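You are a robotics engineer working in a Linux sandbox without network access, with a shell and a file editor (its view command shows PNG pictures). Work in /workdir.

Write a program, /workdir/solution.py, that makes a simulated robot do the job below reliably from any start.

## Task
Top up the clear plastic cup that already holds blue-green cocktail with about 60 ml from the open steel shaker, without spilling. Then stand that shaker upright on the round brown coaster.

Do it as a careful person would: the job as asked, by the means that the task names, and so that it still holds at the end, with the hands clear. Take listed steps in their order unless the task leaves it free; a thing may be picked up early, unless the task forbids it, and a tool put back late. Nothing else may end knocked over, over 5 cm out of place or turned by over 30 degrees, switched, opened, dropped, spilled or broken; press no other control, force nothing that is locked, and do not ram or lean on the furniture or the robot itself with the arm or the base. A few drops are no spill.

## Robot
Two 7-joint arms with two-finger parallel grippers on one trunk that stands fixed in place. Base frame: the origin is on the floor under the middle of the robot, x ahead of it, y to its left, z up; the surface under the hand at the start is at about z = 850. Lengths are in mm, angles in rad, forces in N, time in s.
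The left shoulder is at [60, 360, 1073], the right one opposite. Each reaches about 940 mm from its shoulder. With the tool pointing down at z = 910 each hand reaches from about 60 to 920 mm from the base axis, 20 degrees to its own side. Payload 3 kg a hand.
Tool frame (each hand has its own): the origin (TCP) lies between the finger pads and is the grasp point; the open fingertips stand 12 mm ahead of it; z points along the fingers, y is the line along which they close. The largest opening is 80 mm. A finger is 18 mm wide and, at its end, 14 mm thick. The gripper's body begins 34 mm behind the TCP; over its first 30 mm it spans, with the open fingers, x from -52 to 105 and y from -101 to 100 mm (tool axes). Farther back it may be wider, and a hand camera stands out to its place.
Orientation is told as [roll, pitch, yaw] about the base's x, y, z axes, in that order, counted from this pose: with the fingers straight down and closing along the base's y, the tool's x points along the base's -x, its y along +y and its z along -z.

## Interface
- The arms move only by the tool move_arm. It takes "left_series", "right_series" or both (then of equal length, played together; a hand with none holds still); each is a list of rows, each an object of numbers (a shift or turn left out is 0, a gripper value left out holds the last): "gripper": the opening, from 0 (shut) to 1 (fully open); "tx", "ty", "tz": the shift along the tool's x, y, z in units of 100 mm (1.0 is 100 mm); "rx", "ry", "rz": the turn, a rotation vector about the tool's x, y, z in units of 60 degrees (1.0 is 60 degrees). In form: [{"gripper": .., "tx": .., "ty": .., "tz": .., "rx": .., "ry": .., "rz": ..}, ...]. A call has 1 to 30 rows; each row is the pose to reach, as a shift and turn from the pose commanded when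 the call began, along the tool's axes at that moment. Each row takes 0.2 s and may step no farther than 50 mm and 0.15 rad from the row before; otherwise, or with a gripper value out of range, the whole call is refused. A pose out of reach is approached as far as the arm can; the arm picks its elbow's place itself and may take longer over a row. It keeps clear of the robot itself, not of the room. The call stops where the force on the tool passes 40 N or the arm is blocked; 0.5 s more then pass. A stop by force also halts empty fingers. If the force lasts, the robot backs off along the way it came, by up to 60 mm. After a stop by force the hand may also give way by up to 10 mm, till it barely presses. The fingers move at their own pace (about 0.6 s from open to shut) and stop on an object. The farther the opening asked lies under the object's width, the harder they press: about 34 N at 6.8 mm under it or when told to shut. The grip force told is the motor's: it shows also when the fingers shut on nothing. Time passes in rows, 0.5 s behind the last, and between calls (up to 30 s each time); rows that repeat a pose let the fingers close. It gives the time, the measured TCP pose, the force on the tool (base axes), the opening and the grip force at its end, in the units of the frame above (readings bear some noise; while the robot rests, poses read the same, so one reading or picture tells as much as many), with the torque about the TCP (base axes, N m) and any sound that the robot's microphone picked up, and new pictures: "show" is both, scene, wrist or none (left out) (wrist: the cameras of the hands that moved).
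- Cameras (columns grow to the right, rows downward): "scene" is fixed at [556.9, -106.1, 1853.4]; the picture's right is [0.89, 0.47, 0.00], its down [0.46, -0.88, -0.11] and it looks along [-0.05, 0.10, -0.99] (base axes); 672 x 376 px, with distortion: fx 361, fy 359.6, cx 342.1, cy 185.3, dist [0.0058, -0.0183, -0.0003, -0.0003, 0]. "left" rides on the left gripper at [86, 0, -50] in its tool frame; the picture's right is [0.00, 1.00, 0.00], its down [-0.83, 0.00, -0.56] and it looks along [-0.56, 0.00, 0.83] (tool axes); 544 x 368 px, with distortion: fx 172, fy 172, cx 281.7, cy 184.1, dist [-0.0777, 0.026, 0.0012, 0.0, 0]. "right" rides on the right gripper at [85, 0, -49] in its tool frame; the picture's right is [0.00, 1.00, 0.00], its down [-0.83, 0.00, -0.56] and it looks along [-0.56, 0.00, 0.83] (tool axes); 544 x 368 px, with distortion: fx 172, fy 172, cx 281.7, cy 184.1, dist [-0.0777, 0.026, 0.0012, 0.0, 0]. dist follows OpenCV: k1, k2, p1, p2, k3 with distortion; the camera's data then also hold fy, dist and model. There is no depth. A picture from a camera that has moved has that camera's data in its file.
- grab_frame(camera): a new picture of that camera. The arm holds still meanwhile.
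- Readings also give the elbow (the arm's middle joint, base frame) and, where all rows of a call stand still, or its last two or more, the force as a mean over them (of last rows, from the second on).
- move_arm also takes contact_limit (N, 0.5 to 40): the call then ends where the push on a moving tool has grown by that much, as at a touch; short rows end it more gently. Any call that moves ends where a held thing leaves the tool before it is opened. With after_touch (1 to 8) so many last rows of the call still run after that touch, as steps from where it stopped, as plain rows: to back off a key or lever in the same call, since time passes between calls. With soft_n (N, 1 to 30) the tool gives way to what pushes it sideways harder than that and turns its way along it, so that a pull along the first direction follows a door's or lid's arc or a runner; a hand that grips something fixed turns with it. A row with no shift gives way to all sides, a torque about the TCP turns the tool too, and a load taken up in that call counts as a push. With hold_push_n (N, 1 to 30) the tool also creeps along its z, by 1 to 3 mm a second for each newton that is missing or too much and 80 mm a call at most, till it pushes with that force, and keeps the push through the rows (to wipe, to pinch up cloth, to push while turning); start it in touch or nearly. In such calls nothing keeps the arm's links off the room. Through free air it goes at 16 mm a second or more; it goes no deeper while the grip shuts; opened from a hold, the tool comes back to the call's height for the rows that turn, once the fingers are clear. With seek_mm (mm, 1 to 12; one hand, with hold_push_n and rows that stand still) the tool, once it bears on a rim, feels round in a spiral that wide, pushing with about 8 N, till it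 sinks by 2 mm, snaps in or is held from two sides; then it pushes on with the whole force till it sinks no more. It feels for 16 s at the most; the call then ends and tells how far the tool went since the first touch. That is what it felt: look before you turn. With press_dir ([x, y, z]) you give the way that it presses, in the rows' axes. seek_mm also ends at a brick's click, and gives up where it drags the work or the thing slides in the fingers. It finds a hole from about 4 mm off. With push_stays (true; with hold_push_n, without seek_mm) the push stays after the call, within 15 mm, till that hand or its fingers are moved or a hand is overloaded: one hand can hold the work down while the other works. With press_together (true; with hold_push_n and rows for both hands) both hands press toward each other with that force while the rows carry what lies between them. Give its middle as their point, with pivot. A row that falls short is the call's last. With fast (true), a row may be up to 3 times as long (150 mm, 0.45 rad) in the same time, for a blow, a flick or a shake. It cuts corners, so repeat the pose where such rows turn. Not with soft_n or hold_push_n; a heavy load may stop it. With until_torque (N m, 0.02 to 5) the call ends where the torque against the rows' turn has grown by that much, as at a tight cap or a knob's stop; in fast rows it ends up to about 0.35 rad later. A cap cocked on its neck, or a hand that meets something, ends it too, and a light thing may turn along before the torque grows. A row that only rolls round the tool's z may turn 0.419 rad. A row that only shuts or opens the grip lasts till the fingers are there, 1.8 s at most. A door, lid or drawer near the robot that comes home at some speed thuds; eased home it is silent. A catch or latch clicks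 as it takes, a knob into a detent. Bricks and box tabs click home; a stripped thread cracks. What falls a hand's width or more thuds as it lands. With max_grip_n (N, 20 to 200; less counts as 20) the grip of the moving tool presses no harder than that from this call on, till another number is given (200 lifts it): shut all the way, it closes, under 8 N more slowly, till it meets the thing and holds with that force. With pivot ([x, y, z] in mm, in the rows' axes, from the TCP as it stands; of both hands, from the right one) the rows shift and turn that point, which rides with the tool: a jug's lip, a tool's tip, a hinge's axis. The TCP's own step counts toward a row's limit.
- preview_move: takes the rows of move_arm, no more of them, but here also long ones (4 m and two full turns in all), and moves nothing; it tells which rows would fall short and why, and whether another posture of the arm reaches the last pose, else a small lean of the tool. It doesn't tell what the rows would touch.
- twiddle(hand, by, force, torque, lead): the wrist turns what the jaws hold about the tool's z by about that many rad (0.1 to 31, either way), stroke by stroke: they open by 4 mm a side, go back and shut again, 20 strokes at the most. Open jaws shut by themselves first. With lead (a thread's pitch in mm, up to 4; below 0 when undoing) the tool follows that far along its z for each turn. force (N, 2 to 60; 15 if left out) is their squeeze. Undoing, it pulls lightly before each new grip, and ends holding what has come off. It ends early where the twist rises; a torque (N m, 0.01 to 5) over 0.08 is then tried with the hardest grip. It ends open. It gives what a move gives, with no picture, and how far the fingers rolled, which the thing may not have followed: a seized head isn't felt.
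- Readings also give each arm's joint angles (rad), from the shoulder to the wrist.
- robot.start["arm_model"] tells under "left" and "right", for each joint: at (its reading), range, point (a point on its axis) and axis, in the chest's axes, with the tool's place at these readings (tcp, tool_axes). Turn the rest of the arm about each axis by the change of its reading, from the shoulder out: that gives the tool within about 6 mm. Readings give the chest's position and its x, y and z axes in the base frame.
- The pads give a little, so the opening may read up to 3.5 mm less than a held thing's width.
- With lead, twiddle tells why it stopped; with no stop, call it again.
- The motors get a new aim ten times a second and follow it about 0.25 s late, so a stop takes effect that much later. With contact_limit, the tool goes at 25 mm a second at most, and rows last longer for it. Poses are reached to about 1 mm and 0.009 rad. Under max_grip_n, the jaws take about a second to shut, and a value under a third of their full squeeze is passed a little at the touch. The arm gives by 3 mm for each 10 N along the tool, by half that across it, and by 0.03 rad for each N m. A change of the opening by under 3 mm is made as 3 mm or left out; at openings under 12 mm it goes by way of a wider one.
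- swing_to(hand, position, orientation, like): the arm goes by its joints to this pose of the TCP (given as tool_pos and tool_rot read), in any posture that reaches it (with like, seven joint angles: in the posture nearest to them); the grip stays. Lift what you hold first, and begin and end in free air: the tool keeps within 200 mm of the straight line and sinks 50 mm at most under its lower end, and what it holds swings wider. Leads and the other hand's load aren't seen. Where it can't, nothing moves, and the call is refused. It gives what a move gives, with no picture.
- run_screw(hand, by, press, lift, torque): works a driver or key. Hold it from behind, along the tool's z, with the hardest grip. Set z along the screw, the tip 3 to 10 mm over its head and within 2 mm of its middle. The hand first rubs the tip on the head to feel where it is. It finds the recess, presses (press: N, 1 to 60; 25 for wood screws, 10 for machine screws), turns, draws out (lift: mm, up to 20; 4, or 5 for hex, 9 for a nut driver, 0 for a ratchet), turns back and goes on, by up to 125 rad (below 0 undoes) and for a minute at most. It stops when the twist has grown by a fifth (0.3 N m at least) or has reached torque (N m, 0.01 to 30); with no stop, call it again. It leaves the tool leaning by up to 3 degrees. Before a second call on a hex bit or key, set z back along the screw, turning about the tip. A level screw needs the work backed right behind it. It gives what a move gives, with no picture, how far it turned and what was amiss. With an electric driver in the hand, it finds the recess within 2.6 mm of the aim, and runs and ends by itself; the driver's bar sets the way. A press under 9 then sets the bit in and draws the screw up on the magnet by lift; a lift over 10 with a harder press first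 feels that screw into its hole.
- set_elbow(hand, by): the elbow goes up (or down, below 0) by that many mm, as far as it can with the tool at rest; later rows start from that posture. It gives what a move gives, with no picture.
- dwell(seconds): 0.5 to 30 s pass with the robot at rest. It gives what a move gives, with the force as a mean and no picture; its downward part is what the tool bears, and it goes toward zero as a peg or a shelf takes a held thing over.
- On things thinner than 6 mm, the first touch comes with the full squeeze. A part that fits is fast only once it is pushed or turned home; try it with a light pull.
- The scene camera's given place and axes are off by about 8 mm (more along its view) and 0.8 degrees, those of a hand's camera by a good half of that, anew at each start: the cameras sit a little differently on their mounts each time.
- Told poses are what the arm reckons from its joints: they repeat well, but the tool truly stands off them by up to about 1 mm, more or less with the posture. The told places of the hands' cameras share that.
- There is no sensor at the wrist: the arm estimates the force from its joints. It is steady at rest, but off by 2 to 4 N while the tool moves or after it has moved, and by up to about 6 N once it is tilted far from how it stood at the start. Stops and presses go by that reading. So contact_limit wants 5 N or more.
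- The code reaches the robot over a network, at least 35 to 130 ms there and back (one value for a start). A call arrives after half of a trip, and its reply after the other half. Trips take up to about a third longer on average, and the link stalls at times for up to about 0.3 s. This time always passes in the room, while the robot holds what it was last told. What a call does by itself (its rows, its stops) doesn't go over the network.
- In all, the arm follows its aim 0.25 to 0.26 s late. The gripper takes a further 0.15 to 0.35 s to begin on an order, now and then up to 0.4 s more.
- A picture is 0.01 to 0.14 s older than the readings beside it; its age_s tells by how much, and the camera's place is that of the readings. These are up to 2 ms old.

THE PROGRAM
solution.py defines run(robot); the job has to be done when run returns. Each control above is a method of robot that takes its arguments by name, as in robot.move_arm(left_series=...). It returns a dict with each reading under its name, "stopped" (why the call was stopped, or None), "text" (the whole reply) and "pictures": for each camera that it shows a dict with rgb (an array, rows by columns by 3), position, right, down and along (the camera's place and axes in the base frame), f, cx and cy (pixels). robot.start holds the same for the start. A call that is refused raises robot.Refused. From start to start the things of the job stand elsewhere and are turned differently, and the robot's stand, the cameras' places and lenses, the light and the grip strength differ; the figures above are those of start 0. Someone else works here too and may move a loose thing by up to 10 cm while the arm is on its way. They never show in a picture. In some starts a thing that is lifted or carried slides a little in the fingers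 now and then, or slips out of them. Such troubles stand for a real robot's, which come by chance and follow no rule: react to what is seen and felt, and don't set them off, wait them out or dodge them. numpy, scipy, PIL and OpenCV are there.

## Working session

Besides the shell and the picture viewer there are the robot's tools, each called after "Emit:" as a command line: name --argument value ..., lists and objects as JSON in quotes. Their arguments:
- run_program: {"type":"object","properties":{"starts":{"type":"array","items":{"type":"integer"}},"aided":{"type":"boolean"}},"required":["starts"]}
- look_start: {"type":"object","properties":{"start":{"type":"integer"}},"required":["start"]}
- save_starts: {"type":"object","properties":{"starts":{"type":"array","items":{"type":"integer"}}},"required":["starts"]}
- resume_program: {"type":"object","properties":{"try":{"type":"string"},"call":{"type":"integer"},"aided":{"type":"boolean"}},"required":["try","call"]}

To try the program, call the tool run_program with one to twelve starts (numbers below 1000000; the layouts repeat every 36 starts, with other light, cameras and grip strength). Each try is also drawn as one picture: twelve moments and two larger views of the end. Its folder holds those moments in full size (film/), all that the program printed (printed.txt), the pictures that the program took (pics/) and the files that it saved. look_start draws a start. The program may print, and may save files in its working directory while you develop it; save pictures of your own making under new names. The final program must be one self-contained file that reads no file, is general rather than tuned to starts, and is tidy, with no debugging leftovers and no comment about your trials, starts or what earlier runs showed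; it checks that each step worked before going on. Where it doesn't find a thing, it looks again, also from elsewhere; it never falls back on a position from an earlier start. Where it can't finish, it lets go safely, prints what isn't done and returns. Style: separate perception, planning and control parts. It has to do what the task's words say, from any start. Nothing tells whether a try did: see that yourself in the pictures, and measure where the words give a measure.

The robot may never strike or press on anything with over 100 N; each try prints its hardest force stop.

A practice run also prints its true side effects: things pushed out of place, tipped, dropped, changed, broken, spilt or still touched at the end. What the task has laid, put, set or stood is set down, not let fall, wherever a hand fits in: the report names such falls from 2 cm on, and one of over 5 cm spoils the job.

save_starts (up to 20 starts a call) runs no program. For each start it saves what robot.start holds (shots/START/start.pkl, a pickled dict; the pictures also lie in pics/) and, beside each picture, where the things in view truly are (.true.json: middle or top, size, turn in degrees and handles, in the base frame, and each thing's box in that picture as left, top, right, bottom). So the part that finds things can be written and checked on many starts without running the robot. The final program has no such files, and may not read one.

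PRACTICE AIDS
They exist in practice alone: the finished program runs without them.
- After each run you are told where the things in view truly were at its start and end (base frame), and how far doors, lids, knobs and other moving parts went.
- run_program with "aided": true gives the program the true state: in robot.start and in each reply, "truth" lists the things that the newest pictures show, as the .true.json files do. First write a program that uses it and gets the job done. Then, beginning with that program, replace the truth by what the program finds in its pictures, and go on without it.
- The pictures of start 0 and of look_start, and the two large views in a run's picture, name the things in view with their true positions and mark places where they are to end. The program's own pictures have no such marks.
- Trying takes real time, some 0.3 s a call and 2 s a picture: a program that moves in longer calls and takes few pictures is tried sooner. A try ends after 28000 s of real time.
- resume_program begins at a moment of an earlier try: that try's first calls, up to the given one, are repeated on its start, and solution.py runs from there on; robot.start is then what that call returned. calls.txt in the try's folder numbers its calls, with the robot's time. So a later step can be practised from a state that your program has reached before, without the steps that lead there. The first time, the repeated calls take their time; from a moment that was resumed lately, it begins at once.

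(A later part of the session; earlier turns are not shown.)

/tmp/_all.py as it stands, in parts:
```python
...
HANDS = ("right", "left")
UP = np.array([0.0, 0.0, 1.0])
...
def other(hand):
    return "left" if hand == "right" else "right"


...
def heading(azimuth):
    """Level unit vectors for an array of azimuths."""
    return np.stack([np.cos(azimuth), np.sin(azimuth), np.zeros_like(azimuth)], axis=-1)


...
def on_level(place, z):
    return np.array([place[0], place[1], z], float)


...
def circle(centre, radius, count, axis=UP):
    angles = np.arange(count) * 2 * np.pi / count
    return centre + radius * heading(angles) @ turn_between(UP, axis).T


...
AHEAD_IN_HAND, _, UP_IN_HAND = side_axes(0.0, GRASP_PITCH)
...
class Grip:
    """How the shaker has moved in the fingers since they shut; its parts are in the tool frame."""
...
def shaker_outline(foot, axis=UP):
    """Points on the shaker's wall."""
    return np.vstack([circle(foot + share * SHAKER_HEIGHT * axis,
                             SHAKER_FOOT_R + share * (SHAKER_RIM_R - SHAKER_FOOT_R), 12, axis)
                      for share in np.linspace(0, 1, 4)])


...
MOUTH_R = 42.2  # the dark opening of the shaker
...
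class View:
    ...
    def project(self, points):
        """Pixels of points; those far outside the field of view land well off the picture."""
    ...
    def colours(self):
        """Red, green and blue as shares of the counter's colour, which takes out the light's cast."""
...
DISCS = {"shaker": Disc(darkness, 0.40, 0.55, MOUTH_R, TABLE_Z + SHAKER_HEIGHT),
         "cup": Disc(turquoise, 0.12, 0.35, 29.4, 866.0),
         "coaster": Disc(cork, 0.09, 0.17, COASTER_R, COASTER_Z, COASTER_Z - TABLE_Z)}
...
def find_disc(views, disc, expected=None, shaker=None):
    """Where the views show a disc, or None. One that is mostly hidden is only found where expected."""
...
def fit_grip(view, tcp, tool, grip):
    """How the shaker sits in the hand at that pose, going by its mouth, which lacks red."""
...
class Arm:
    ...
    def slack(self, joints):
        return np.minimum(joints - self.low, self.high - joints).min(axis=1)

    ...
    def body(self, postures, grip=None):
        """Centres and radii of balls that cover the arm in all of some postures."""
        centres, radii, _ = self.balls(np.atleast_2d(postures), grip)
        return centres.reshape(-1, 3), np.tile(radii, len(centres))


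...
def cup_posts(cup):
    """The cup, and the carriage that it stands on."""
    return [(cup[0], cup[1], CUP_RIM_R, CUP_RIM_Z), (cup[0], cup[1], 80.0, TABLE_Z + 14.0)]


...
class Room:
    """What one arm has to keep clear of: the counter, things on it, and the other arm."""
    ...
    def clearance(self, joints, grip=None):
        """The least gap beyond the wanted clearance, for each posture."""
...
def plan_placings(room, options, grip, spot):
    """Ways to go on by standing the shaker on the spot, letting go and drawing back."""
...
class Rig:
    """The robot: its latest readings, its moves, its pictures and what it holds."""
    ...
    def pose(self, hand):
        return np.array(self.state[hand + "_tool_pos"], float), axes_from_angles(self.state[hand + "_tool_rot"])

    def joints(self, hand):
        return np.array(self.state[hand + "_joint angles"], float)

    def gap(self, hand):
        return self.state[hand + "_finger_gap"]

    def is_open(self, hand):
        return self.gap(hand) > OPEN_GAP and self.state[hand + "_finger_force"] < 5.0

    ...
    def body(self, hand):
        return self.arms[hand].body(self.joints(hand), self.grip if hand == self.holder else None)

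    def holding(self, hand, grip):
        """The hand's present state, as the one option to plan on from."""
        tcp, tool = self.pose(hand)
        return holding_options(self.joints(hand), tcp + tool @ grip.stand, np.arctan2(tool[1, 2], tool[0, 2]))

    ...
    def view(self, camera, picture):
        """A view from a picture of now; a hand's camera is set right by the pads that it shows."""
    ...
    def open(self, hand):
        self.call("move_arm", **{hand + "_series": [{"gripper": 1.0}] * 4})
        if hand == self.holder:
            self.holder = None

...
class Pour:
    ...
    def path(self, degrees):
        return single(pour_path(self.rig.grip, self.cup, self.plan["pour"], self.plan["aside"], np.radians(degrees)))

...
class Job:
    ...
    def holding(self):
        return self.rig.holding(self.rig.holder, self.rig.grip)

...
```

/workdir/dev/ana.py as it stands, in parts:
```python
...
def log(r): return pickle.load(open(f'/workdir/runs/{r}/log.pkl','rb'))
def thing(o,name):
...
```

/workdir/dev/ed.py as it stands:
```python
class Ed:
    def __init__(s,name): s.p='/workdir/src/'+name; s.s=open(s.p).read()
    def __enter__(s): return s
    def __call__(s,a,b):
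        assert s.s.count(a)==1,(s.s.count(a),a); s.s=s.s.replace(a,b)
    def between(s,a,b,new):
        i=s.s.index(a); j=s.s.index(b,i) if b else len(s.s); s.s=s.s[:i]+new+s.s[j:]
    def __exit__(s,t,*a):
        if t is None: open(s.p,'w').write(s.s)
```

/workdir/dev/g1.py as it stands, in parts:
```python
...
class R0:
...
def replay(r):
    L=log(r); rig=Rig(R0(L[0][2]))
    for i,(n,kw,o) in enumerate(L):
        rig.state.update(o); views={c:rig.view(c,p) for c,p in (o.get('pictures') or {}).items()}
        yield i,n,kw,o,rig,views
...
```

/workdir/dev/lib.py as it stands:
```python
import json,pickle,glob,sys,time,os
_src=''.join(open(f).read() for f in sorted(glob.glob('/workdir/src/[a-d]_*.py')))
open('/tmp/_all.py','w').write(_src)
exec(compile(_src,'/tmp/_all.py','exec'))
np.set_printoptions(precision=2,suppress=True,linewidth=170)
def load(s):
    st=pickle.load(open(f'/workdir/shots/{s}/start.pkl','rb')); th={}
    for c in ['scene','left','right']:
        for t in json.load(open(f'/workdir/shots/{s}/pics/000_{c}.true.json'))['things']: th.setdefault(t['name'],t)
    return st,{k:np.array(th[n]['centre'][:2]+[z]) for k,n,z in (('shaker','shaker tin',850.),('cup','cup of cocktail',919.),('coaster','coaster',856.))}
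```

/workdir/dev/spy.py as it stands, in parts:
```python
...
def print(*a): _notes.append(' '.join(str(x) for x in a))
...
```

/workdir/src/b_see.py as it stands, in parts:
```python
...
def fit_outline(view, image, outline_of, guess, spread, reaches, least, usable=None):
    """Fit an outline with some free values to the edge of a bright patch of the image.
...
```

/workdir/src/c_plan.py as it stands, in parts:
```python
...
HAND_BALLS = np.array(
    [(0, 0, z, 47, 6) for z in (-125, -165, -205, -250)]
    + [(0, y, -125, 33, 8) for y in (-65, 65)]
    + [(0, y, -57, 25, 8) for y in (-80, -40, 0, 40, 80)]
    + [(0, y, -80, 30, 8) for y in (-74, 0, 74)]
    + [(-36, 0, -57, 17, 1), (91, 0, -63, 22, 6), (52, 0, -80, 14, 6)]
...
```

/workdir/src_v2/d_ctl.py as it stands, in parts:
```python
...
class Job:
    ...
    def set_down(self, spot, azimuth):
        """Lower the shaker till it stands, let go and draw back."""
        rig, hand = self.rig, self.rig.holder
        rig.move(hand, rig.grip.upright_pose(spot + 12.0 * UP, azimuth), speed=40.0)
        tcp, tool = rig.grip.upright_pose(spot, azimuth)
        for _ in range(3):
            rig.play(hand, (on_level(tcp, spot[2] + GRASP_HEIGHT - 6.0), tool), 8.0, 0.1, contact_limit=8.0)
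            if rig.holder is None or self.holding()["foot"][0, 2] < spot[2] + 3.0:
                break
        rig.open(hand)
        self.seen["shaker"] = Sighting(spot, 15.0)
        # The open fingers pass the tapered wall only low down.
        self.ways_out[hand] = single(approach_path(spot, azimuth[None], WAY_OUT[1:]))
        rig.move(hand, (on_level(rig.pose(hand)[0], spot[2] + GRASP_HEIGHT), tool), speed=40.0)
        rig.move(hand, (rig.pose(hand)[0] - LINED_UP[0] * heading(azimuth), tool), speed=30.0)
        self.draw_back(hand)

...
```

```bash
cd /workdir && cat dev/ana.py | head -30; cat > dev/f1.py <<'E'
import os; os.environ['OMP_NUM_THREADS']='1'
import sys; sys.path.insert(0,'/workdir/dev')
from g1 import *
import pickle
A=pickle.load(open('/workdir/runs/016_start111/dump.pkl','rb')); B=pickle.load(open('/workdir/runs/017_start111/dump.pkl','rb'))
L=log('015_start111'); rig=Rig(R0(L[0][2]))
for D in (B,A):
    rig.state.update({k:v for k,v in D[1].items()})
    tcp,tool=rig.pose('left'); t=thing(D[1],'shaker tin')
    print(tcp,np.degrees(np.arccos((tool@UP_IN_HAND)[2])),rig.gap('left'),rig.joints('left'),t)
    print('true c in tool',(np.array(t['centre'])-tcp)@tool)
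    v=rig.view('right',D[1]['pictures']['right'])
    g=Grip(rise=-32)
    for k in range(3):
        f=fit_grip(v,tcp,tool,g); g=Grip(*f.values); print(f, g.foot+70*g.axis)
arm=rig.arms['left']; print(arm.low,arm.high,arm.slack(rig.joints('left')[None]))
cup=np.array([706,-302,870.]); rig.holder='left'
room=Room(arm,cup_posts(cup),rig.arms['right'].body(rig.arms['right'].rest))
for g in (Grip(-32),Grip(-37),Grip(-37,0,.05),Grip(-37,0,-.05),Grip(-37,0,.1),Grip(-37,0,.2),Grip(-37,0,.3),Grip(-42,0,0)):
    print(g,room.clearance(rig.joints('left')[None],g),[len(plan_placings(room,rig.holding('left',g),g,np.array(s,float))) for s in ((716,70,856),(613,-149,850))])
E
python3 dev/f1.py
```

```text
import sys; sys.path.insert(0,'/workdir/dev')
from lib import *; from mont import mont
def log(r): return pickle.load(open(f'/workdir/runs/{r}/log.pkl','rb'))
def thing(o,name):
    t=o.get('truth')
    if t is None: return None
    def walk(x):
        if isinstance(x,dict):
            if x.get('name')==name: return x
            for v in x.values():
                r=walk(v)
                if r: return r
        elif isinstance(x,(list,tuple)):
            for v in x:
                r=walk(v)
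                if r: return r
    return walk(t)
def inhand(r,hand='left',every=False):
    L=log(r); st={}; last=None
    for i,(n,kw,o) in enumerate(L):
        st.update(o); t=thing(o,'shaker tin')
        if not t: continue
        tcp=np.array(st[hand+'_tool_pos']); R=axes_from_angles(st[hand+'_tool_rot'])
        c=(np.array(t['centre'])-tcp)@R
        if np.linalg.norm(c)<90 and (every or last is None or np.linalg.norm(c-last)>1.2):
            print(i,n,st['time'],'c',c,'gap',st[hand+'_finger_gap'],st[hand+'_finger_force'],'true',t['centre'],{k:v for k,v in t.items() if 'tilt' in k},'tcpz',tcp[2]); last=c
if __name__=='__main__':
    for r in sys.argv[2:]:
        print(r); inhand(r,sys.argv[1])
[ 582.5   90.8 1256.9] 85.0 79.9 [ 0.4   0.11  0.09  1.45 -0.01  1.58  0.48] {'name': 'shaker tin', 'centre': [747.0, -229.0, 961.0], 'size': [87.0, 85.0, 140.0], 'yaw': 0.0, 'tilt': 69, 'foot_top_z': [880.0, 1042.0]}
true c in tool [-164.5 -319.8  295.9]
Fit(values=array([-32.,   0.,   0.,   0.]), share=0.0) [-17.91   0.     7.59]
Fit(values=array([-32.,   0.,   0.,   0.]), share=0.0) [-17.91   0.     7.59]
Fit(values=array([-32.,   0.,   0.,   0.]), share=0.0) [-17.91   0.     7.59]
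[ 582.5   90.8 1256.9] 85.0 79.9 [ 0.4   0.11  0.09  1.45 -0.01  1.58  0.48] {'name': 'shaker tin', 'centre': [770.0, -212.0, 950.0], 'size': [87.0, 85.0, 140.0], 'yaw': 27.0, 'tilt': 3, 'foot_top_z': [877.0, 1023.0]}
true c in tool [-187.5 -302.8  306.9]
Fit(values=array([-32.,   0.,   0.,   0.]), share=0.0) [-17.91   0.     7.59]
Fit(values=array([-32.,   0.,   0.,   0.]), share=0.0) [-17.91   0.     7.59]
Fit(values=array([-32.,   0.,   0.,   0.]), share=0.0) [-17.91   0.     7.59]
[-2.86 -1.73 -2.86  0.1  -2.86 -0.58 -3.65] [2.86 1.73 2.86 3.04 2.86 3.12 2.08] [1.35]
Grip(rise=-32, aside=0.0, lean=0.0, ahead=0.0) [120.71] [0, 0]
Grip(rise=-37, aside=0.0, lean=0.0, ahead=0.0) [120.71] [0, 0]
Grip(rise=-37, aside=0, lean=0.05, ahead=0.0) [120.71] [0, 0]
Grip(rise=-37, aside=0, lean=-0.05, ahead=0.0) [120.71] [0, 0]
Grip(rise=-37, aside=0, lean=0.1, ahead=0.0) [120.71] [0, 0]
Grip(rise=-37, aside=0, lean=0.2, ahead=0.0) [120.71] [0, 0]
Grip(rise=-37, aside=0, lean=0.3, ahead=0.0) [120.71] [0, 0]
Grip(rise=-42, aside=0, lean=0, ahead=0.0) [120.71] [0, 0]
```

```bash
cd /workdir && sed -i 's/rig.state.update({k:v for k,v in D\[1\].items()})/rig.state.update(D[0]); print(list(D[0]),list(D[1]))/' dev/f1.py && python3 dev/f1.py
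```

```text
['stopped', 'text', 'time', 'left_tool_pos', 'left_tool_rot', 'left_force', 'left_ft_torque', 'left_finger_gap', 'left_finger_force', 'left_joint angles', 'left_elbow', 'right_tool_pos', 'right_tool_rot', 'right_force', 'right_ft_torque', 'right_finger_gap', 'right_finger_force', 'right_joint angles', 'right_elbow', 'chest position', 'chest axes', 'taken', 'truth', 'pictures', 'arm_model'] ['stopped', 'text', 'taken', 'truth', 'pictures']
[ 731.6 -244.4  975.9] 66.18117390131076 79.9 [ 1.14  1.22 -0.81  0.91  1.29  0.52  1.4 ] {'name': 'shaker tin', 'centre': [747.0, -229.0, 961.0], 'size': [87.0, 85.0, 140.0], 'yaw': 0.0, 'tilt': 69, 'foot_top_z': [880.0, 1042.0]}
true c in tool [-24.6   -0.19   9.55]
Fit(values=array([-40.16,  -0.18,   0.02,   2.5 ]), share=np.float64(0.8777777777777778)) [-25.86  -0.18  10.26]
Fit(values=array([-45.46,   1.71,  -0.27,   2.6 ]), share=np.float64(0.5333333333333333)) [-29.16   1.71  19.83]
Fit(values=array([-45.48,   1.72,  -0.27,   2.58]), share=np.float64(0.5333333333333333)) [-29.18   1.72  19.8 ]
['stopped', 'text', 'time', 'left_tool_pos', 'left_tool_rot', 'left_force', 'left_ft_torque', 'left_finger_gap', 'left_finger_force', 'left_joint angles', 'left_elbow', 'right_tool_pos', 'right_tool_rot', 'right_force', 'right_ft_torque', 'right_finger_gap', 'right_finger_force', 'right_joint angles', 'right_elbow', 'chest position', 'chest axes', 'taken', 'truth', 'pictures', 'arm_model'] ['stopped', 'text', 'taken', 'truth', 'pictures']
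[ 767.4 -205.   975.9] 0.2534761938581118 79.9 [ 0.67  1.13 -0.17  0.91  2.04  0.85  1.04] {'name': 'shaker tin', 'centre': [770.0, -212.0, 950.0], 'size': [87.0, 85.0, 140.0], 'yaw': 27.0, 'tilt': 3, 'foot_top_z': [877.0, 1023.0]}
true c in tool [-25.12  -0.73   9.74]
Fit(values=array([-38.2 ,  -2.7 ,   0.04,  -0.33]), share=np.float64(0.6)) [-24.18  -2.7    6.79]
Fit(values=array([-38.19,  -2.91,   0.04,  -0.57]), share=np.float64(0.6111111111111112)) [-24.2   -2.91   6.53]
Fit(values=array([-38.2 ,  -3.  ,   0.04,  -0.65]), share=np.float64(0.6111111111111112)) [-24.21  -3.     6.43]
[-2.86 -1.73 -2.86  0.1  -2.86 -0.58 -3.65] [2.86 1.73 2.86 3.04 2.86 3.12 2.08] [0.6]
Grip(rise=-32, aside=0.0, lean=0.0, ahead=0.0) [19.6] [16, 14]
Grip(rise=-37, aside=0.0, lean=0.0, ahead=0.0) [14.6] [16, 14]
Grip(rise=-37, aside=0, lean=0.05, ahead=0.0) [13.31] [16, 14]
Grip(rise=-37, aside=0, lean=-0.05, ahead=0.0) [15.18] [16, 14]
Grip(rise=-37, aside=0, lean=0.1, ahead=0.0) [12.72] [16, 0]
Grip(rise=-37, aside=0, lean=0.2, ahead=0.0) [14.16] [16, 0]
Grip(rise=-37, aside=0, lean=0.3, ahead=0.0) [18.67] [0, 0]
Grip(rise=-42, aside=0, lean=0, ahead=0.0) [9.6] [16, 14]
```

```bash
cd /workdir && cat > dev/f2.py <<'E'
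import os; os.environ['OMP_NUM_THREADS']='1'
import sys; sys.path.insert(0,'/workdir/dev')
from g1 import *
import pickle
B=pickle.load(open('/workdir/runs/017_start111/dump.pkl','rb'))
L=log('015_start111'); rig=Rig(R0(L[0][2])); rig.state.update(B[0]); tcp,tool=rig.pose('left')
v=rig.view('right',B[1]['pictures']['right'])
ims=[]
for base in (v.rgb.astype(np.uint8), np.repeat((255*(1-np.minimum(v.colours()[0],.8)))[...,None],3,2).astype(np.uint8)):
    im=cv2.resize(np.ascontiguousarray(base),None,fx=4,fy=4,interpolation=cv2.INTER_CUBIC)
    for g,c in ((Grip(-40.16,-.18,.02,2.5),(0,255,0)),(Grip(-45.46,1.71,-.27,2.6),(255,0,0))):
        for p in v.project(tcp+circle(g.rim,MOUTH_R,45,g.axis)@tool.T): cv2.circle(im,tuple(((p+.5)*4).astype(int)),1,c,-1)
    c=(v.project(tcp+tool@g.rim)*4).astype(int); ims.append(im[max(0,c[1]-280):c[1]+320,c[0]-300:c[0]+300])
cv2.imwrite('/workdir/pics/f2.png',np.hstack(ims)[...,::-1])
E
python3 dev/f2.py
```

```text
(no output)
```

View /workdir/pics/f2.png

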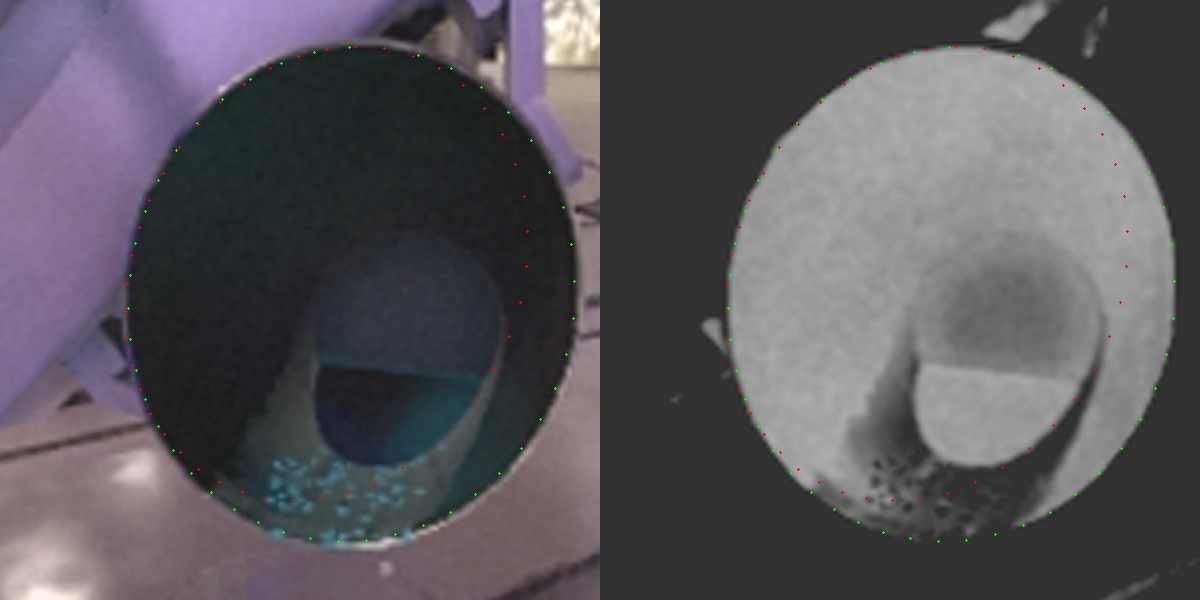

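```bash
cd /workdir && python3 - <<'E'
import sys; sys.path.insert(0,'dev')
from ed import Ed
with Ed('b_see.py') as e:
    e("""    return fit_outline(view, image, mouth, astuple(grip), np.array([6.0, 2.0, 0.1, 3.0]),
                       (18.0 * scale, 8.0 * scale, 3.0, 2.0), 0.15)
""","""    reaches = (18.0 * scale, 8.0 * scale, 3.0, 2.0)
    # A wide search finds the mouth after a slip, but may also catch on highlights inside it.
    return max((fit_outline(view, image, mouth, astuple(grip), np.array([6.0, 2.0, 0.1, 3.0]), reaches[first:], 0.15)
                for first in (2, 1, 0)), key=lambda fit: fit.share)
""")
with Ed('c_plan.py') as e:
    e("""        return np.where(over[:, links:].min(axis=1) < -4.0, -np.inf, gaps.min(axis=1))""",
      """        return np.where(over[:, links:links + len(HAND_BALLS)].min(axis=1) < -4.0, -np.inf, gaps.min(axis=1))""")
E
dev/build.sh; cat dev/lib.py | head -20
cat > dev/g7.py <<'E'
import os; os.environ['OMP_NUM_THREADS']='1'
import sys; sys.path.insert(0,'/workdir/dev')
from g1 import *
def old(view,tcp,tool,grip):
    image=1.0-np.minimum(view.colours()[0],0.8)
    def mouth(values):
        trial=Grip(*values); return tcp+circle(trial.rim,MOUTH_R,90,trial.axis)@tool.T
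    sc=view.focal[0]/np.linalg.norm(tcp+tool@grip.rim-view.position)
    return fit_outline(view,image,mouth,astuple(grip),np.array([6,2,.1,3.]),(18*sc,8*sc,3.,2.),.15)
def one(r):
    F=[old,fit_grip]; G=[None]*2; E=[[] for _ in F]; g0=None; T=[[],[]]
    for i,n,kw,o,rig,views in replay(r):
        h=[h for h in HANDS if not rig.is_open(h)]
        if not h:
            if g0: break
            continue
        h=h[0]
        if g0 is None: g0=rig.gap(h); G=[Grip() for _ in F]
        rise=(g0-rig.gap(h))/.125
        G=[replace(g,rise=rise) if rise<min(g.rise,0)-8 else g for g in G]
        tcp,tool=rig.pose(h)
        if other(h) in views and (tool@UP_IN_HAND)[2]<.9:
            t=thing(o,'shaker tin'); c=(np.array(t['centre'])-tcp)@tool
            for k,fn in enumerate(F):
                t0=time.process_time(); f=fn(views[other(h)],tcp,tool,G[k]); T[k].append(time.process_time()-t0)
                if f.share>.3 and np.linalg.norm(Grip(*f.values).rim-G[k].rim)>2: G[k]=Grip(*f.values)
                g=G[k]; E[k].append(np.r_[f.share,np.linalg.norm(g.foot+70*g.axis-c),abs(np.degrees(np.arccos((tool@g.axis)[2]))-t['tilt']),np.degrees(g.lean)])
    if not E[0]: return r+' none'
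    return r+' '+' | '.join(f'share min {e[:,0].min():.2f} med {np.median(e[:,0]):.2f} err max {e[:,1].max():4.1f} last {e[-1,1]:4.1f} tilt {e[:,2].max():3.1f} lean {e[-1,3]:5.1f} t {np.mean(t):.3f}' for e,t in zip(map(np.array,E),T))
if __name__=='__main__':
    from multiprocessing import Pool
    with Pool(2) as p:
        for r in p.imap(one,sys.argv[1:]): print(r,flush=True)
E
python3 dev/f1.py | grep -v stopped | cut -c1-150; timeout 560 python3 dev/g7.py $(cd runs; ls -d 01[0-3]_* 015_*)
```

```text
built
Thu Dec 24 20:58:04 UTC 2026
import json,pickle,glob,sys,time,os
_src=''.join(open(f).read() for f in sorted(glob.glob('/workdir/src/[a-d]_*.py')))
open('/tmp/_all.py','w').write(_src)
exec(compile(_src,'/tmp/_all.py','exec'))
np.set_printoptions(precision=2,suppress=True,linewidth=170)
def load(s):
    st=pickle.load(open(f'/workdir/shots/{s}/start.pkl','rb')); th={}
    for c in ['scene','left','right']:
        for t in json.load(open(f'/workdir/shots/{s}/pics/000_{c}.true.json'))['things']: th.setdefault(t['name'],t)
    return st,{k:np.array(th[n]['centre'][:2]+[z]) for k,n,z in (('shaker','shaker tin',850.),('cup','cup of cocktail',919.),('coaster','coaster',856.))}
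[ 731.6 -244.4  975.9] 66.18117390131076 79.9 [ 1.14  1.22 -0.81  0.91  1.29  0.52  1.4 ] {'name': 'shaker tin', 'centre': [747.0, -229.0, 961.0], 'si
true c in tool [-24.6   -0.19   9.55]
Fit(values=array([-40.15,  -0.18,   0.02,   2.51]), share=np.float64(0.8777777777777778)) [-25.85  -0.18  10.28]
Fit(values=array([-40.15,  -0.18,   0.02,   2.52]), share=np.float64(0.8777777777777778)) [-25.84  -0.18  10.31]
Fit(values=array([-40.15,  -0.18,   0.02,   2.52]), share=np.float64(0.8777777777777778)) [-25.84  -0.18  10.3 ]
[ 767.4 -205.   975.9] 0.2534761938581118 79.9 [ 0.67  1.13 -0.17  0.91  2.04  0.85  1.04] {'name': 'shaker tin', 'centre': [770.0, -212.0, 950.0], 's
true c in tool [-25.12  -0.73   9.74]
Fit(values=array([-38.2 ,  -2.7 ,   0.04,  -0.33]), share=np.float64(0.6)) [-24.18  -2.7    6.79]
Fit(values=array([-38.19,  -2.89,   0.04,  -0.54]), share=np.float64(0.6111111111111112)) [-24.19  -2.89   6.55]
Fit(values=array([-38.2 ,  -2.98,   0.04,  -0.63]), share=np.float64(0.6111111111111112)) [-24.21  -2.98   6.46]
[-2.86 -1.73 -2.86  0.1  -2.86 -0.58 -3.65] [2.86 1.73 2.86 3.04 2.86 3.12 2.08] [0.6]
Grip(rise=-32, aside=0.0, lean=0.0, ahead=0.0) [19.6] [16, 14]
Grip(rise=-37, aside=0.0, lean=0.0, ahead=0.0) [14.6] [16, 14]
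Grip(rise=-37, aside=0, lean=0.05, ahead=0.0) [13.31] [16, 14]
Grip(rise=-37, aside=0, lean=-0.05, ahead=0.0) [15.18] [16, 14]
Grip(rise=-37, aside=0, lean=0.1, ahead=0.0) [12.72] [16, 14]
Grip(rise=-37, aside=0, lean=0.2, ahead=0.0) [14.16] [16, 14]
Grip(rise=-37, aside=0, lean=0.3, ahead=0.0) [18.67] [16, 14]
Grip(rise=-42, aside=0, lean=0, ahead=0.0) [9.6] [16, 14]
010_start11 none
010_start15 share min 0.64 med 0.71 err max  3.5 last  2.7 tilt 2.0 lean   0.8 t 0.033 | share min 0.64 med 0.71 err max  3.7 last  2.7 tilt 2.0 lean   0.8 t 0.074
010_start17 share min 0.86 med 0.94 err max  4.2 last  2.5 tilt 1.4 lean   3.4 t 0.027 | share min 0.86 med 0.94 err max  4.2 last  2.6 tilt 1.4 lean   3.3 t 0.056
010_start21 share min 0.81 med 0.97 err max  3.2 last  3.2 tilt 1.1 lean   1.0 t 0.025 | share min 0.81 med 0.98 err max  3.1 last  3.1 tilt 1.0 lean   1.0 t 0.053
010_start31 share min 0.81 med 0.97 err max  4.4 last  3.9 tilt 1.0 lean   0.9 t 0.025 | share min 0.81 med 0.97 err max  4.4 last  3.9 tilt 1.0 lean   0.9 t 0.055
010_start5 share min 0.84 med 0.97 err max  3.9 last  2.7 tilt 2.6 lean   3.1 t 0.027 | share min 0.84 med 0.97 err max  3.9 last  2.7 tilt 2.6 lean   3.1 t 0.058
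011_start0 share min 0.56 med 0.92 err max  2.7 last  2.7 tilt 0.7 lean   0.4 t 0.030 | share min 0.56 med 0.92 err max  2.7 last  2.7 tilt 0.7 lean   0.3 t 0.061
011_start11 none
011_start18 share min 0.91 med 0.98 err max  3.7 last  2.4 tilt 0.8 lean   3.6 t 0.027 | share min 0.91 med 0.98 err max  3.7 last  2.3 tilt 0.8 lean   3.5 t 0.059
011_start20 none
012_start11 share min 0.71 med 0.83 err max  2.2 last  1.8 tilt 0.5 lean   0.2 t 0.024 | share min 0.71 med 0.83 err max  2.2 last  1.8 tilt 0.5 lean   0.2 t 0.053
012_start19 share min 0.89 med 0.98 err max  2.8 last  1.7 tilt 0.6 lean  -0.4 t 0.027 | share min 0.89 med 0.98 err max  2.8 last  1.8 tilt 0.6 lean  -0.5 t 0.059
012_start20 share min 0.34 med 0.42 err max 28.6 last  6.6 tilt 2.5 lean   7.2 t 0.030 | share min 0.34 med 0.42 err max 28.6 last  6.6 tilt 2.5 lean   7.2 t 0.066
012_start22 share min 0.89 med 0.97 err max  4.3 last  4.1 tilt 1.0 lean   0.9 t 0.023 | share min 0.89 med 0.97 err max  4.3 last  4.1 tilt 1.0 lean   0.9 t 0.050
012_start23 share min 0.80 med 0.96 err max  2.9 last  2.6 tilt 0.7 lean  -0.1 t 0.026 | share min 0.81 med 0.96 err max  2.9 last  2.6 tilt 0.7 lean  -0.1 t 0.056
012_start24 share min 0.89 med 0.98 err max  3.5 last  2.9 tilt 0.4 lean   2.7 t 0.025 | share min 0.89 med 0.98 err max  3.5 last  2.9 tilt 0.4 lean   2.7 t 0.054
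012_start25 share min 0.86 med 0.96 err max  1.3 last  1.3 tilt 0.6 lean   0.0 t 0.026 | share min 0.86 med 0.96 err max  1.3 last  1.3 tilt 0.6 lean   0.0 t 0.057
012_start26 share min 0.88 med 0.97 err max  1.9 last  1.5 tilt 1.2 lean  -1.4 t 0.026 | share min 0.88 med 0.97 err max  1.9 last  1.5 tilt 1.3 lean  -1.4 t 0.056
012_start27 share min 0.86 med 0.97 err max  3.4 last  2.5 tilt 1.2 lean   0.8 t 0.026 | share min 0.86 med 0.97 err max  3.5 last  2.5 tilt 1.2 lean   0.8 t 0.056
012_start28 share min 0.86 med 0.96 err max  1.8 last  0.9 tilt 0.8 lean  -1.1 t 0.026 | share min 0.86 med 0.96 err max  1.8 last  0.9 tilt 0.8 lean  -1.1 t 0.056
012_start29 share min 0.83 med 0.97 err max  4.2 last  3.9 tilt 1.2 lean   3.3 t 0.026 | share min 0.83 med 0.97 err max  4.3 last  3.9 tilt 1.2 lean   3.3 t 0.055
012_start35 share min 0.87 med 0.97 err max  2.4 last  2.2 tilt 0.9 lean   0.0 t 0.026 | share min 0.87 med 0.97 err max  2.4 last  2.2 tilt 0.9 lean   0.0 t 0.058
013_start15 share min 0.84 med 0.94 err max  2.4 last  1.1 tilt 0.8 lean   4.5 t 0.026 | share min 0.84 med 0.94 err max  2.4 last  1.1 tilt 0.8 lean   4.5 t 0.054
013_start20 share min 0.71 med 0.82 err max  4.5 last  3.4 tilt 1.1 lean  -0.5 t 0.023 | share min 0.72 med 0.83 err max  4.5 last  3.4 tilt 1.1 lean  -0.5 t 0.049
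013_start30 share min 0.87 med 0.98 err max  1.0 last  0.3 tilt 0.5 lean   0.0 t 0.025 | share min 0.87 med 0.98 err max  1.0 last  0.3 tilt 0.5 lean   0.0 t 0.054
013_start32 share min 0.88 med 0.94 err max  2.7 last  2.5 tilt 0.7 lean   0.3 t 0.024 | share min 0.88 med 0.93 err max  2.7 last  2.5 tilt 0.7 lean   0.3 t 0.054
013_start33 share min 0.84 med 0.97 err max  2.6 last  2.6 tilt 0.7 lean   2.9 t 0.025 | share min 0.84 med 0.97 err max  2.6 last  2.6 tilt 0.7 lean   2.9 t 0.052
013_start34 share min 0.88 med 0.97 err max  3.4 last  2.3 tilt 1.6 lean   0.9 t 0.029 | share min 0.88 med 0.97 err max  3.4 last  2.3 tilt 1.6 lean   0.9 t 0.066
015_start111 share min 0.88 med 0.99 err max  4.2 last  3.9 tilt 2.1 lean   2.3 t 0.025 | share min 0.88 med 0.99 err max  4.2 last  3.9 tilt 2.1 lean   2.3 t 0.055
```

```bash
cd /workdir && cat > dev/g8.py <<'E'
import os; os.environ['OMP_NUM_THREADS']='1'
import sys; sys.path.insert(0,'/workdir/dev')
from g1 import *
def one(r):
    L=log(r); out=[r]; last=max(i for i,(n,kw,o) in enumerate(L) if kw.get('contact_limit')); co=None
    for i,n,kw,o,rig,views in replay(r):
        t=thing(o,'coaster'); co=np.array(t['centre'],float) if t else co
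        h=[h for h in HANDS if not rig.is_open(h)]; rig.holder=h[0] if h else None
        if last-5<=i<=last+8:
            s=thing(o,'shaker tin')
            for c,v in views.items():
                sh=shaker_outline(np.array(s['centre'])-70*UP) if s else None
                f=find_disc([v],DISCS['coaster'],on_level(co,856.),sh)
                tcp=rig.pose(h[0])[0] if h else None
                out.append(f'   {i-last} {c} eye-co {(v.position-co).round()} err {None if f is None else ((f.place-co)[:2].round(1),round(f.doubt,1),f.fitted)} shaker-co {s and (np.array(s["centre"])-co)}')
    return '\n'.join(out)
if __name__=='__main__':
    from multiprocessing import Pool
    with Pool(2) as p:
        for r in p.imap(one,sys.argv[1:]): print(r,flush=True)
E
python3 dev/g8.py 015_start111 012_start22 012_start24 012_start27 012_start29 012_start23 012_start19 012_start26
```

```text
015_start111
   -3 right eye-co [-203. -135.  187.] err (array([-1.7, -1.4]), np.float64(9.6), True) shaker-co [ -3. -11. 123.]
   -2 scene eye-co [  24. -189.  952.] err (array([-12.5, -10.6]), np.float64(29.6), True) shaker-co [ -3. -11. 123.]
   5 left eye-co [-43. 128. 317.] err (array([ 1.4, -2.8]), np.float64(7.4), True) shaker-co [ 0. -7. 73.]
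   6 right eye-co [-203. -135.  187.] err (array([-1.5, -1. ]), np.float64(10.1), True) shaker-co [ 0. -7. 73.]
012_start22
   -3 right eye-co [-155. -121.  233.] err (array([-0.6,  1.2]), np.float64(7.9), True) shaker-co [-4. -1. 98.]
   -2 scene eye-co [  35. -453.  934.] err (array([-12.2,   2.6]), np.float64(34.6), True) shaker-co [-4. -1. 98.]
   5 left eye-co [-27. 132. 311.] err (array([ 1.1, -2.1]), np.float64(7.3), True) shaker-co [-1.  2. 73.]
   6 right eye-co [-156. -121.  233.] err (array([-0.4,  1.2]), np.float64(8.0), True) shaker-co [-1.  2. 73.]
012_start24
   -3 right eye-co [-199. -126.  188.] err (array([-0.8,  3.4]), np.float64(9.4), True) shaker-co [  2.   2. 103.]
   -2 scene eye-co [-369. -143. 1064.] err (array([-4. ,  2.8]), np.float64(36.3), True) shaker-co [  2.   2. 103.]
   5 left eye-co [-54. 142. 324.] err (array([-0.1, -1.6]), np.float64(7.9), True) shaker-co [ 1.  2. 73.]
   6 right eye-co [-200. -126.  188.] err (array([0.1, 3. ]), np.float64(9.7), True) shaker-co [ 1.  2. 73.]
012_start27
   -3 right eye-co [ 122. -203.  188.] err (array([-0.8,  0.5]), np.float64(9.4), True) shaker-co [ 2.  0. 98.]
   -2 scene eye-co [ -36.  -60. 1031.] err None shaker-co [ 2.  0. 97.]
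   5 left eye-co [ 53. 119. 314.] err (array([-0.8, -3.5]), np.float64(7.3), True) shaker-co [ 0.  0. 73.]
   6 right eye-co [ 123. -204.  188.] err (array([-1., -0.]), np.float64(9.8), True) shaker-co [ 0.  0. 73.]
012_start29
   -3 right eye-co [-163. -108.  233.] err (array([2.6, 0.8]), np.float64(7.8), True) shaker-co [  5. -13. 100.]
   -2 scene eye-co [-295. -254. 1051.] err (array([-2.9,  0.9]), np.float64(35.8), True) shaker-co [  5. -13. 100.]
   5 left eye-co [-56. 121. 316.] err (array([ 3.6, -2. ]), np.float64(7.4), True) shaker-co [ 5. -4. 73.]
   6 right eye-co [-163. -106.  233.] err (array([2.9, 1.4]), np.float64(7.9), True) shaker-co [ 5. -4. 73.]
012_start23
   -3 right eye-co [-200. -121.  188.] err (array([0.4, 1.4]), np.float64(9.2), True) shaker-co [ 2.  5. 99.]
   -2 scene eye-co [-453.  -96.  985.] err None shaker-co [ 2.  5. 99.]
   5 left eye-co [-86. 104. 315.] err (array([ 1.5, -0.3]), np.float64(7.4), True) shaker-co [ 1.  2. 73.]
   6 right eye-co [-201. -121.  188.] err (array([0.7, 1.3]), np.float64(9.6), True) shaker-co [ 1.  2. 73.]
012_start19
   -3 right eye-co [-203. -127.  187.] err (array([1.5, 0.2]), np.float64(9.5), True) shaker-co [ -2.   1. 100.]
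   -2 scene eye-co [ -55. -329.  967.] err (array([-4.3, 12.6]), np.float64(32.4), True) shaker-co [ -2.   1. 100.]
   5 left eye-co [-23. 137. 322.] err (array([-0.9, -1.8]), np.float64(7.6), True) shaker-co [ 2.  1. 73.]
   6 right eye-co [-203. -127.  188.] err (array([1.2, 0.5]), np.float64(9.9), True) shaker-co [ 2.  1. 73.]
012_start26
   -3 right eye-co [  96. -167.  233.] err (array([ 0.8, -2.2]), np.float64(7.8), True) shaker-co [ 1.  1. 98.]
   -2 scene eye-co [-100. -206. 1015.] err None shaker-co [ 1.  1. 98.]
   5 left eye-co [ 11. 132. 315.] err (array([ 4.7, -2.1]), np.float64(7.4), True) shaker-co [ 0. -3. 73.]
   6 right eye-co [  96. -168.  233.] err (array([ 0.4, -2.7]), np.float64(7.9), True) shaker-co [ 0. -3. 73.]
```

View /workdir/runs/014_start117/film.png

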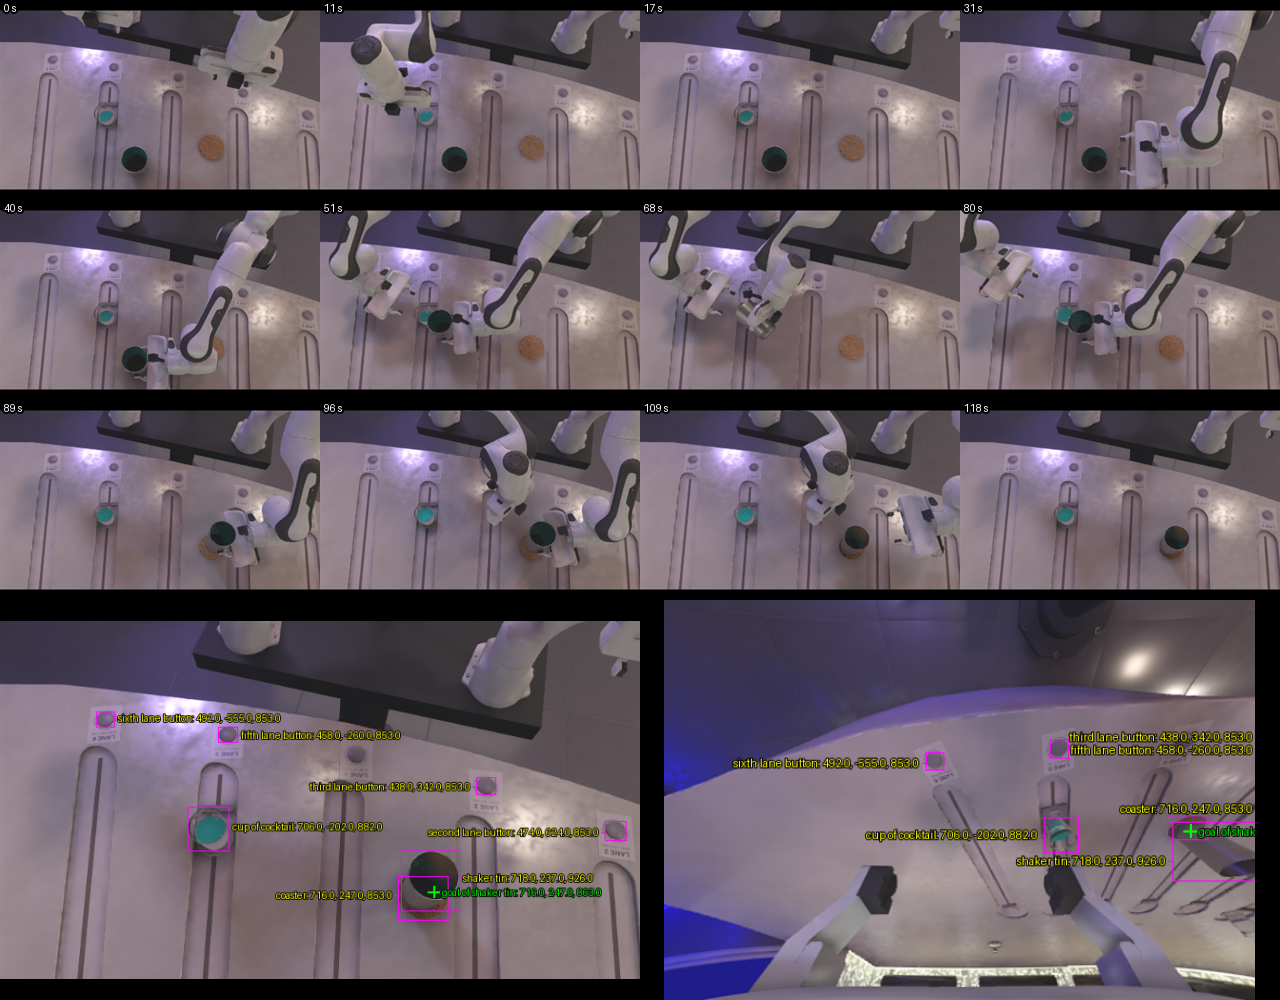

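```bash
cd /workdir && cat > dev/g9.py <<'E'
import os; os.environ['OMP_NUM_THREADS']='1'
import sys; sys.path.insert(0,'/workdir/dev')
from g1 import *
def fitg(view,tcp,tool,grip,sp):
    image=1.0-np.minimum(view.colours()[0],0.8)
    def mouth(values):
        trial=Grip(*values); return tcp+circle(trial.rim,MOUTH_R,90,trial.axis)@tool.T
    sc=view.focal[0]/np.linalg.norm(tcp+tool@grip.rim-view.position); R=(18*sc,8*sc,3.,2.)
    return max((fit_outline(view,image,mouth,astuple(grip),np.array(sp),R[k:],.15) for k in (2,0)),key=lambda f:f.share)
S=[(6,2,.1,3.),(6,2,.1,.001),(6,2,.02,1.)]
def one(r):
    G=None; rel=None; h0=None
    for i,n,kw,o,rig,views in replay(r):
        h=[h for h in HANDS if not rig.is_open(h)]
        if not h:
            if G:
                t=thing(o,'shaker tin')
                if t:
                    tcp,tool=rel; az=np.arctan2(tool[1,2],tool[0,2]); A=np.array([heading(az),heading(az+np.pi/2)])
                    return r,[A@(tcp+tool@g.foot-np.array(t['centre'])) for g in G+[Grip()]],G[1]
            continue
        h=h[0]
        if G is None: g0=rig.gap(h); G=[Grip() for _ in S]
        rise=(g0-rig.gap(h))/.125
        G=[replace(g,rise=rise) if rise<min(g.rise,0)-8 else g for g in G]
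        tcp,tool=rel=rig.pose(h)
        if other(h) in views and (tool@UP_IN_HAND)[2]<.9:
            for k,sp in enumerate(S):
                f=fitg(views[other(h)],tcp,tool,G[k],sp)
                if f.share>.3 and np.linalg.norm(Grip(*f.values).rim-G[k].rim)>2: G[k]=Grip(*f.values)
if __name__=='__main__':
    from multiprocessing import Pool
    A=[]
    with Pool(2) as p:
        for x in p.imap(one,sys.argv[1:]):
            if x: print(x[0],*[e.round(1) for e in x[1]],np.round(astuple(x[2]),2),flush=True); A.append(x[1])
    A=np.linalg.norm(A,axis=2); print(np.sqrt((A**2).mean(0)),A.max(0))
E
timeout 560 python3 dev/g9.py $(cd runs; ls -d 01[0-3]_* 015_*)
```

```text
010_start15 [-1.9  1.3] [-8.1  1.2] [-1.8  1.3] [-2.3  0.3] [-39.02  -0.8    0.06   0.  ]
010_start17 [-1.8 -1.3] [-3.1 -1.3] [-1.7 -1.3] [ 0.7 -0.7] [ 1.12  0.61  0.07 -0.  ]
010_start21 [-2.9 -0.1] [-0.2 -0.1] [-2.6 -0.1] [-0.2 -0.1] [0. 0. 0. 0.]
010_start31 [-4.   0.5] [0.4 0.8] [-3.9  0.5] [-0.  1.] [-2.3   0.13 -0.01 -0.  ]
010_start5 [-1.3 -1.7] [-3.  -1.6] [ 0.5 -1.8] [0.7 0.2] [1.84 1.82 0.07 0.  ]
011_start0 [-1.7  1.7] [1.1 1.7] [-0.9  1.7] [0.2 0.4] [-1.21 -1.36 -0.02 -0.  ]
011_start18 [-2.6  0.8] [-7.3  0.8] [-2.8  0.8] [-2.2  0.6] [ 4.1  -0.23  0.1  -0.  ]
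012_start11 [ 0.6 -0.9] [-0.3  0.6] [ 0.4 -0.9] [-0.3  0.6] [0. 0. 0. 0.]
012_start19 [ 1.4 -0.3] [1.  0.4] [ 0.4 -0.3] [0.4 0.4] [-2.11  0.04 -0.01 -0.  ]
012_start20 [-10.7   1.6] [-11.2   1.1] [-11.9   1.7] [-0.5  1.1] [-33.18   0.06   0.12  -0.  ]
012_start22 [-3.4 -0.3] [1.7 0.2] [-3.2 -0.3] [ 0.6 -1.1] [-1.55 -1.37 -0.02 -0.  ]
012_start23 [-1.3 -0.7] [ 0.5 -0.9] [-0.7 -0.7] [-0.2  0.2] [-2.4   1.1  -0.01 -0.  ]
012_start24 [-3.3 -1. ] [-1.3 -1.3] [-3.2 -1.1] [ 0.7 -0.3] [ 0.76  1.02  0.04 -0.  ]
012_start25 [ 1.7 -0. ] [ 1.7 -0. ] [ 1.7 -0. ] [ 1.7 -0. ] [0. 0. 0. 0.]
012_start26 [1.9 0.7] [0.5 0.6] [0.6 0.7] [-0.4  0.2] [-1.65 -0.44 -0.02  0.  ]
012_start27 [-1.9 -1.5] [ 1.1 -0.5] [-1.7 -1.5] [0.2 0.6] [-1.34  1.08 -0.02 -0.  ]
012_start28 [0.  0.2] [-6.2  0.1] [-0.2  0.2] [-4.7  0.1] [-0.82  0.07  0.03  0.  ]
012_start29 [-7.1  1.6] [-5.4  2.2] [-8.   2.2] [-1.9  1.4] [-30.07  -0.8    0.04  -0.  ]
012_start35 [-1.5  0.1] [-1.5  0.1] [-1.5  0.1] [-1.5  0.1] [0. 0. 0. 0.]
013_start15 [-6.9  0.2] [-13.   -0.2] [-6.9  0.2] [-2.7  0.7] [-36.25   1.03   0.11   0.  ]
013_start20 [ 3.1 -0.6] [-3.5 -0.4] [ 2.7 -0.6] [-2.2  0.7] [-0.1   1.07  0.02  0.  ]
013_start30 [-0.1 -0.5] [-0.1 -0.5] [-0.1 -0.5] [-0.1 -0.5] [0. 0. 0. 0.]
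013_start32 [-2.1 -1.2] [ 0.8 -1.3] [-1.9 -1.3] [ 0.1 -0.2] [-1.37  1.13 -0.01 -0.  ]
013_start33 [-5.7 -0.2] [-6.8 -0.1] [-5.8 -0.2] [-1.7  0.2] [-38.83   0.16   0.06   0.  ]
013_start34 [ 0.  -0.2] [-2.2 -0.1] [-0.3 -0.2] [0.1 0.5] [-5.58  0.6   0.04 -0.  ]
015_start111 [-5.4  0.7] [-2.3  0.7] [-4.3  0.8] [-1.3  0.8] [-1.36  0.05  0.02 -0.  ]
[3.89 4.82 3.97 1.64] [10.85 12.96 12.05  4.71]
```

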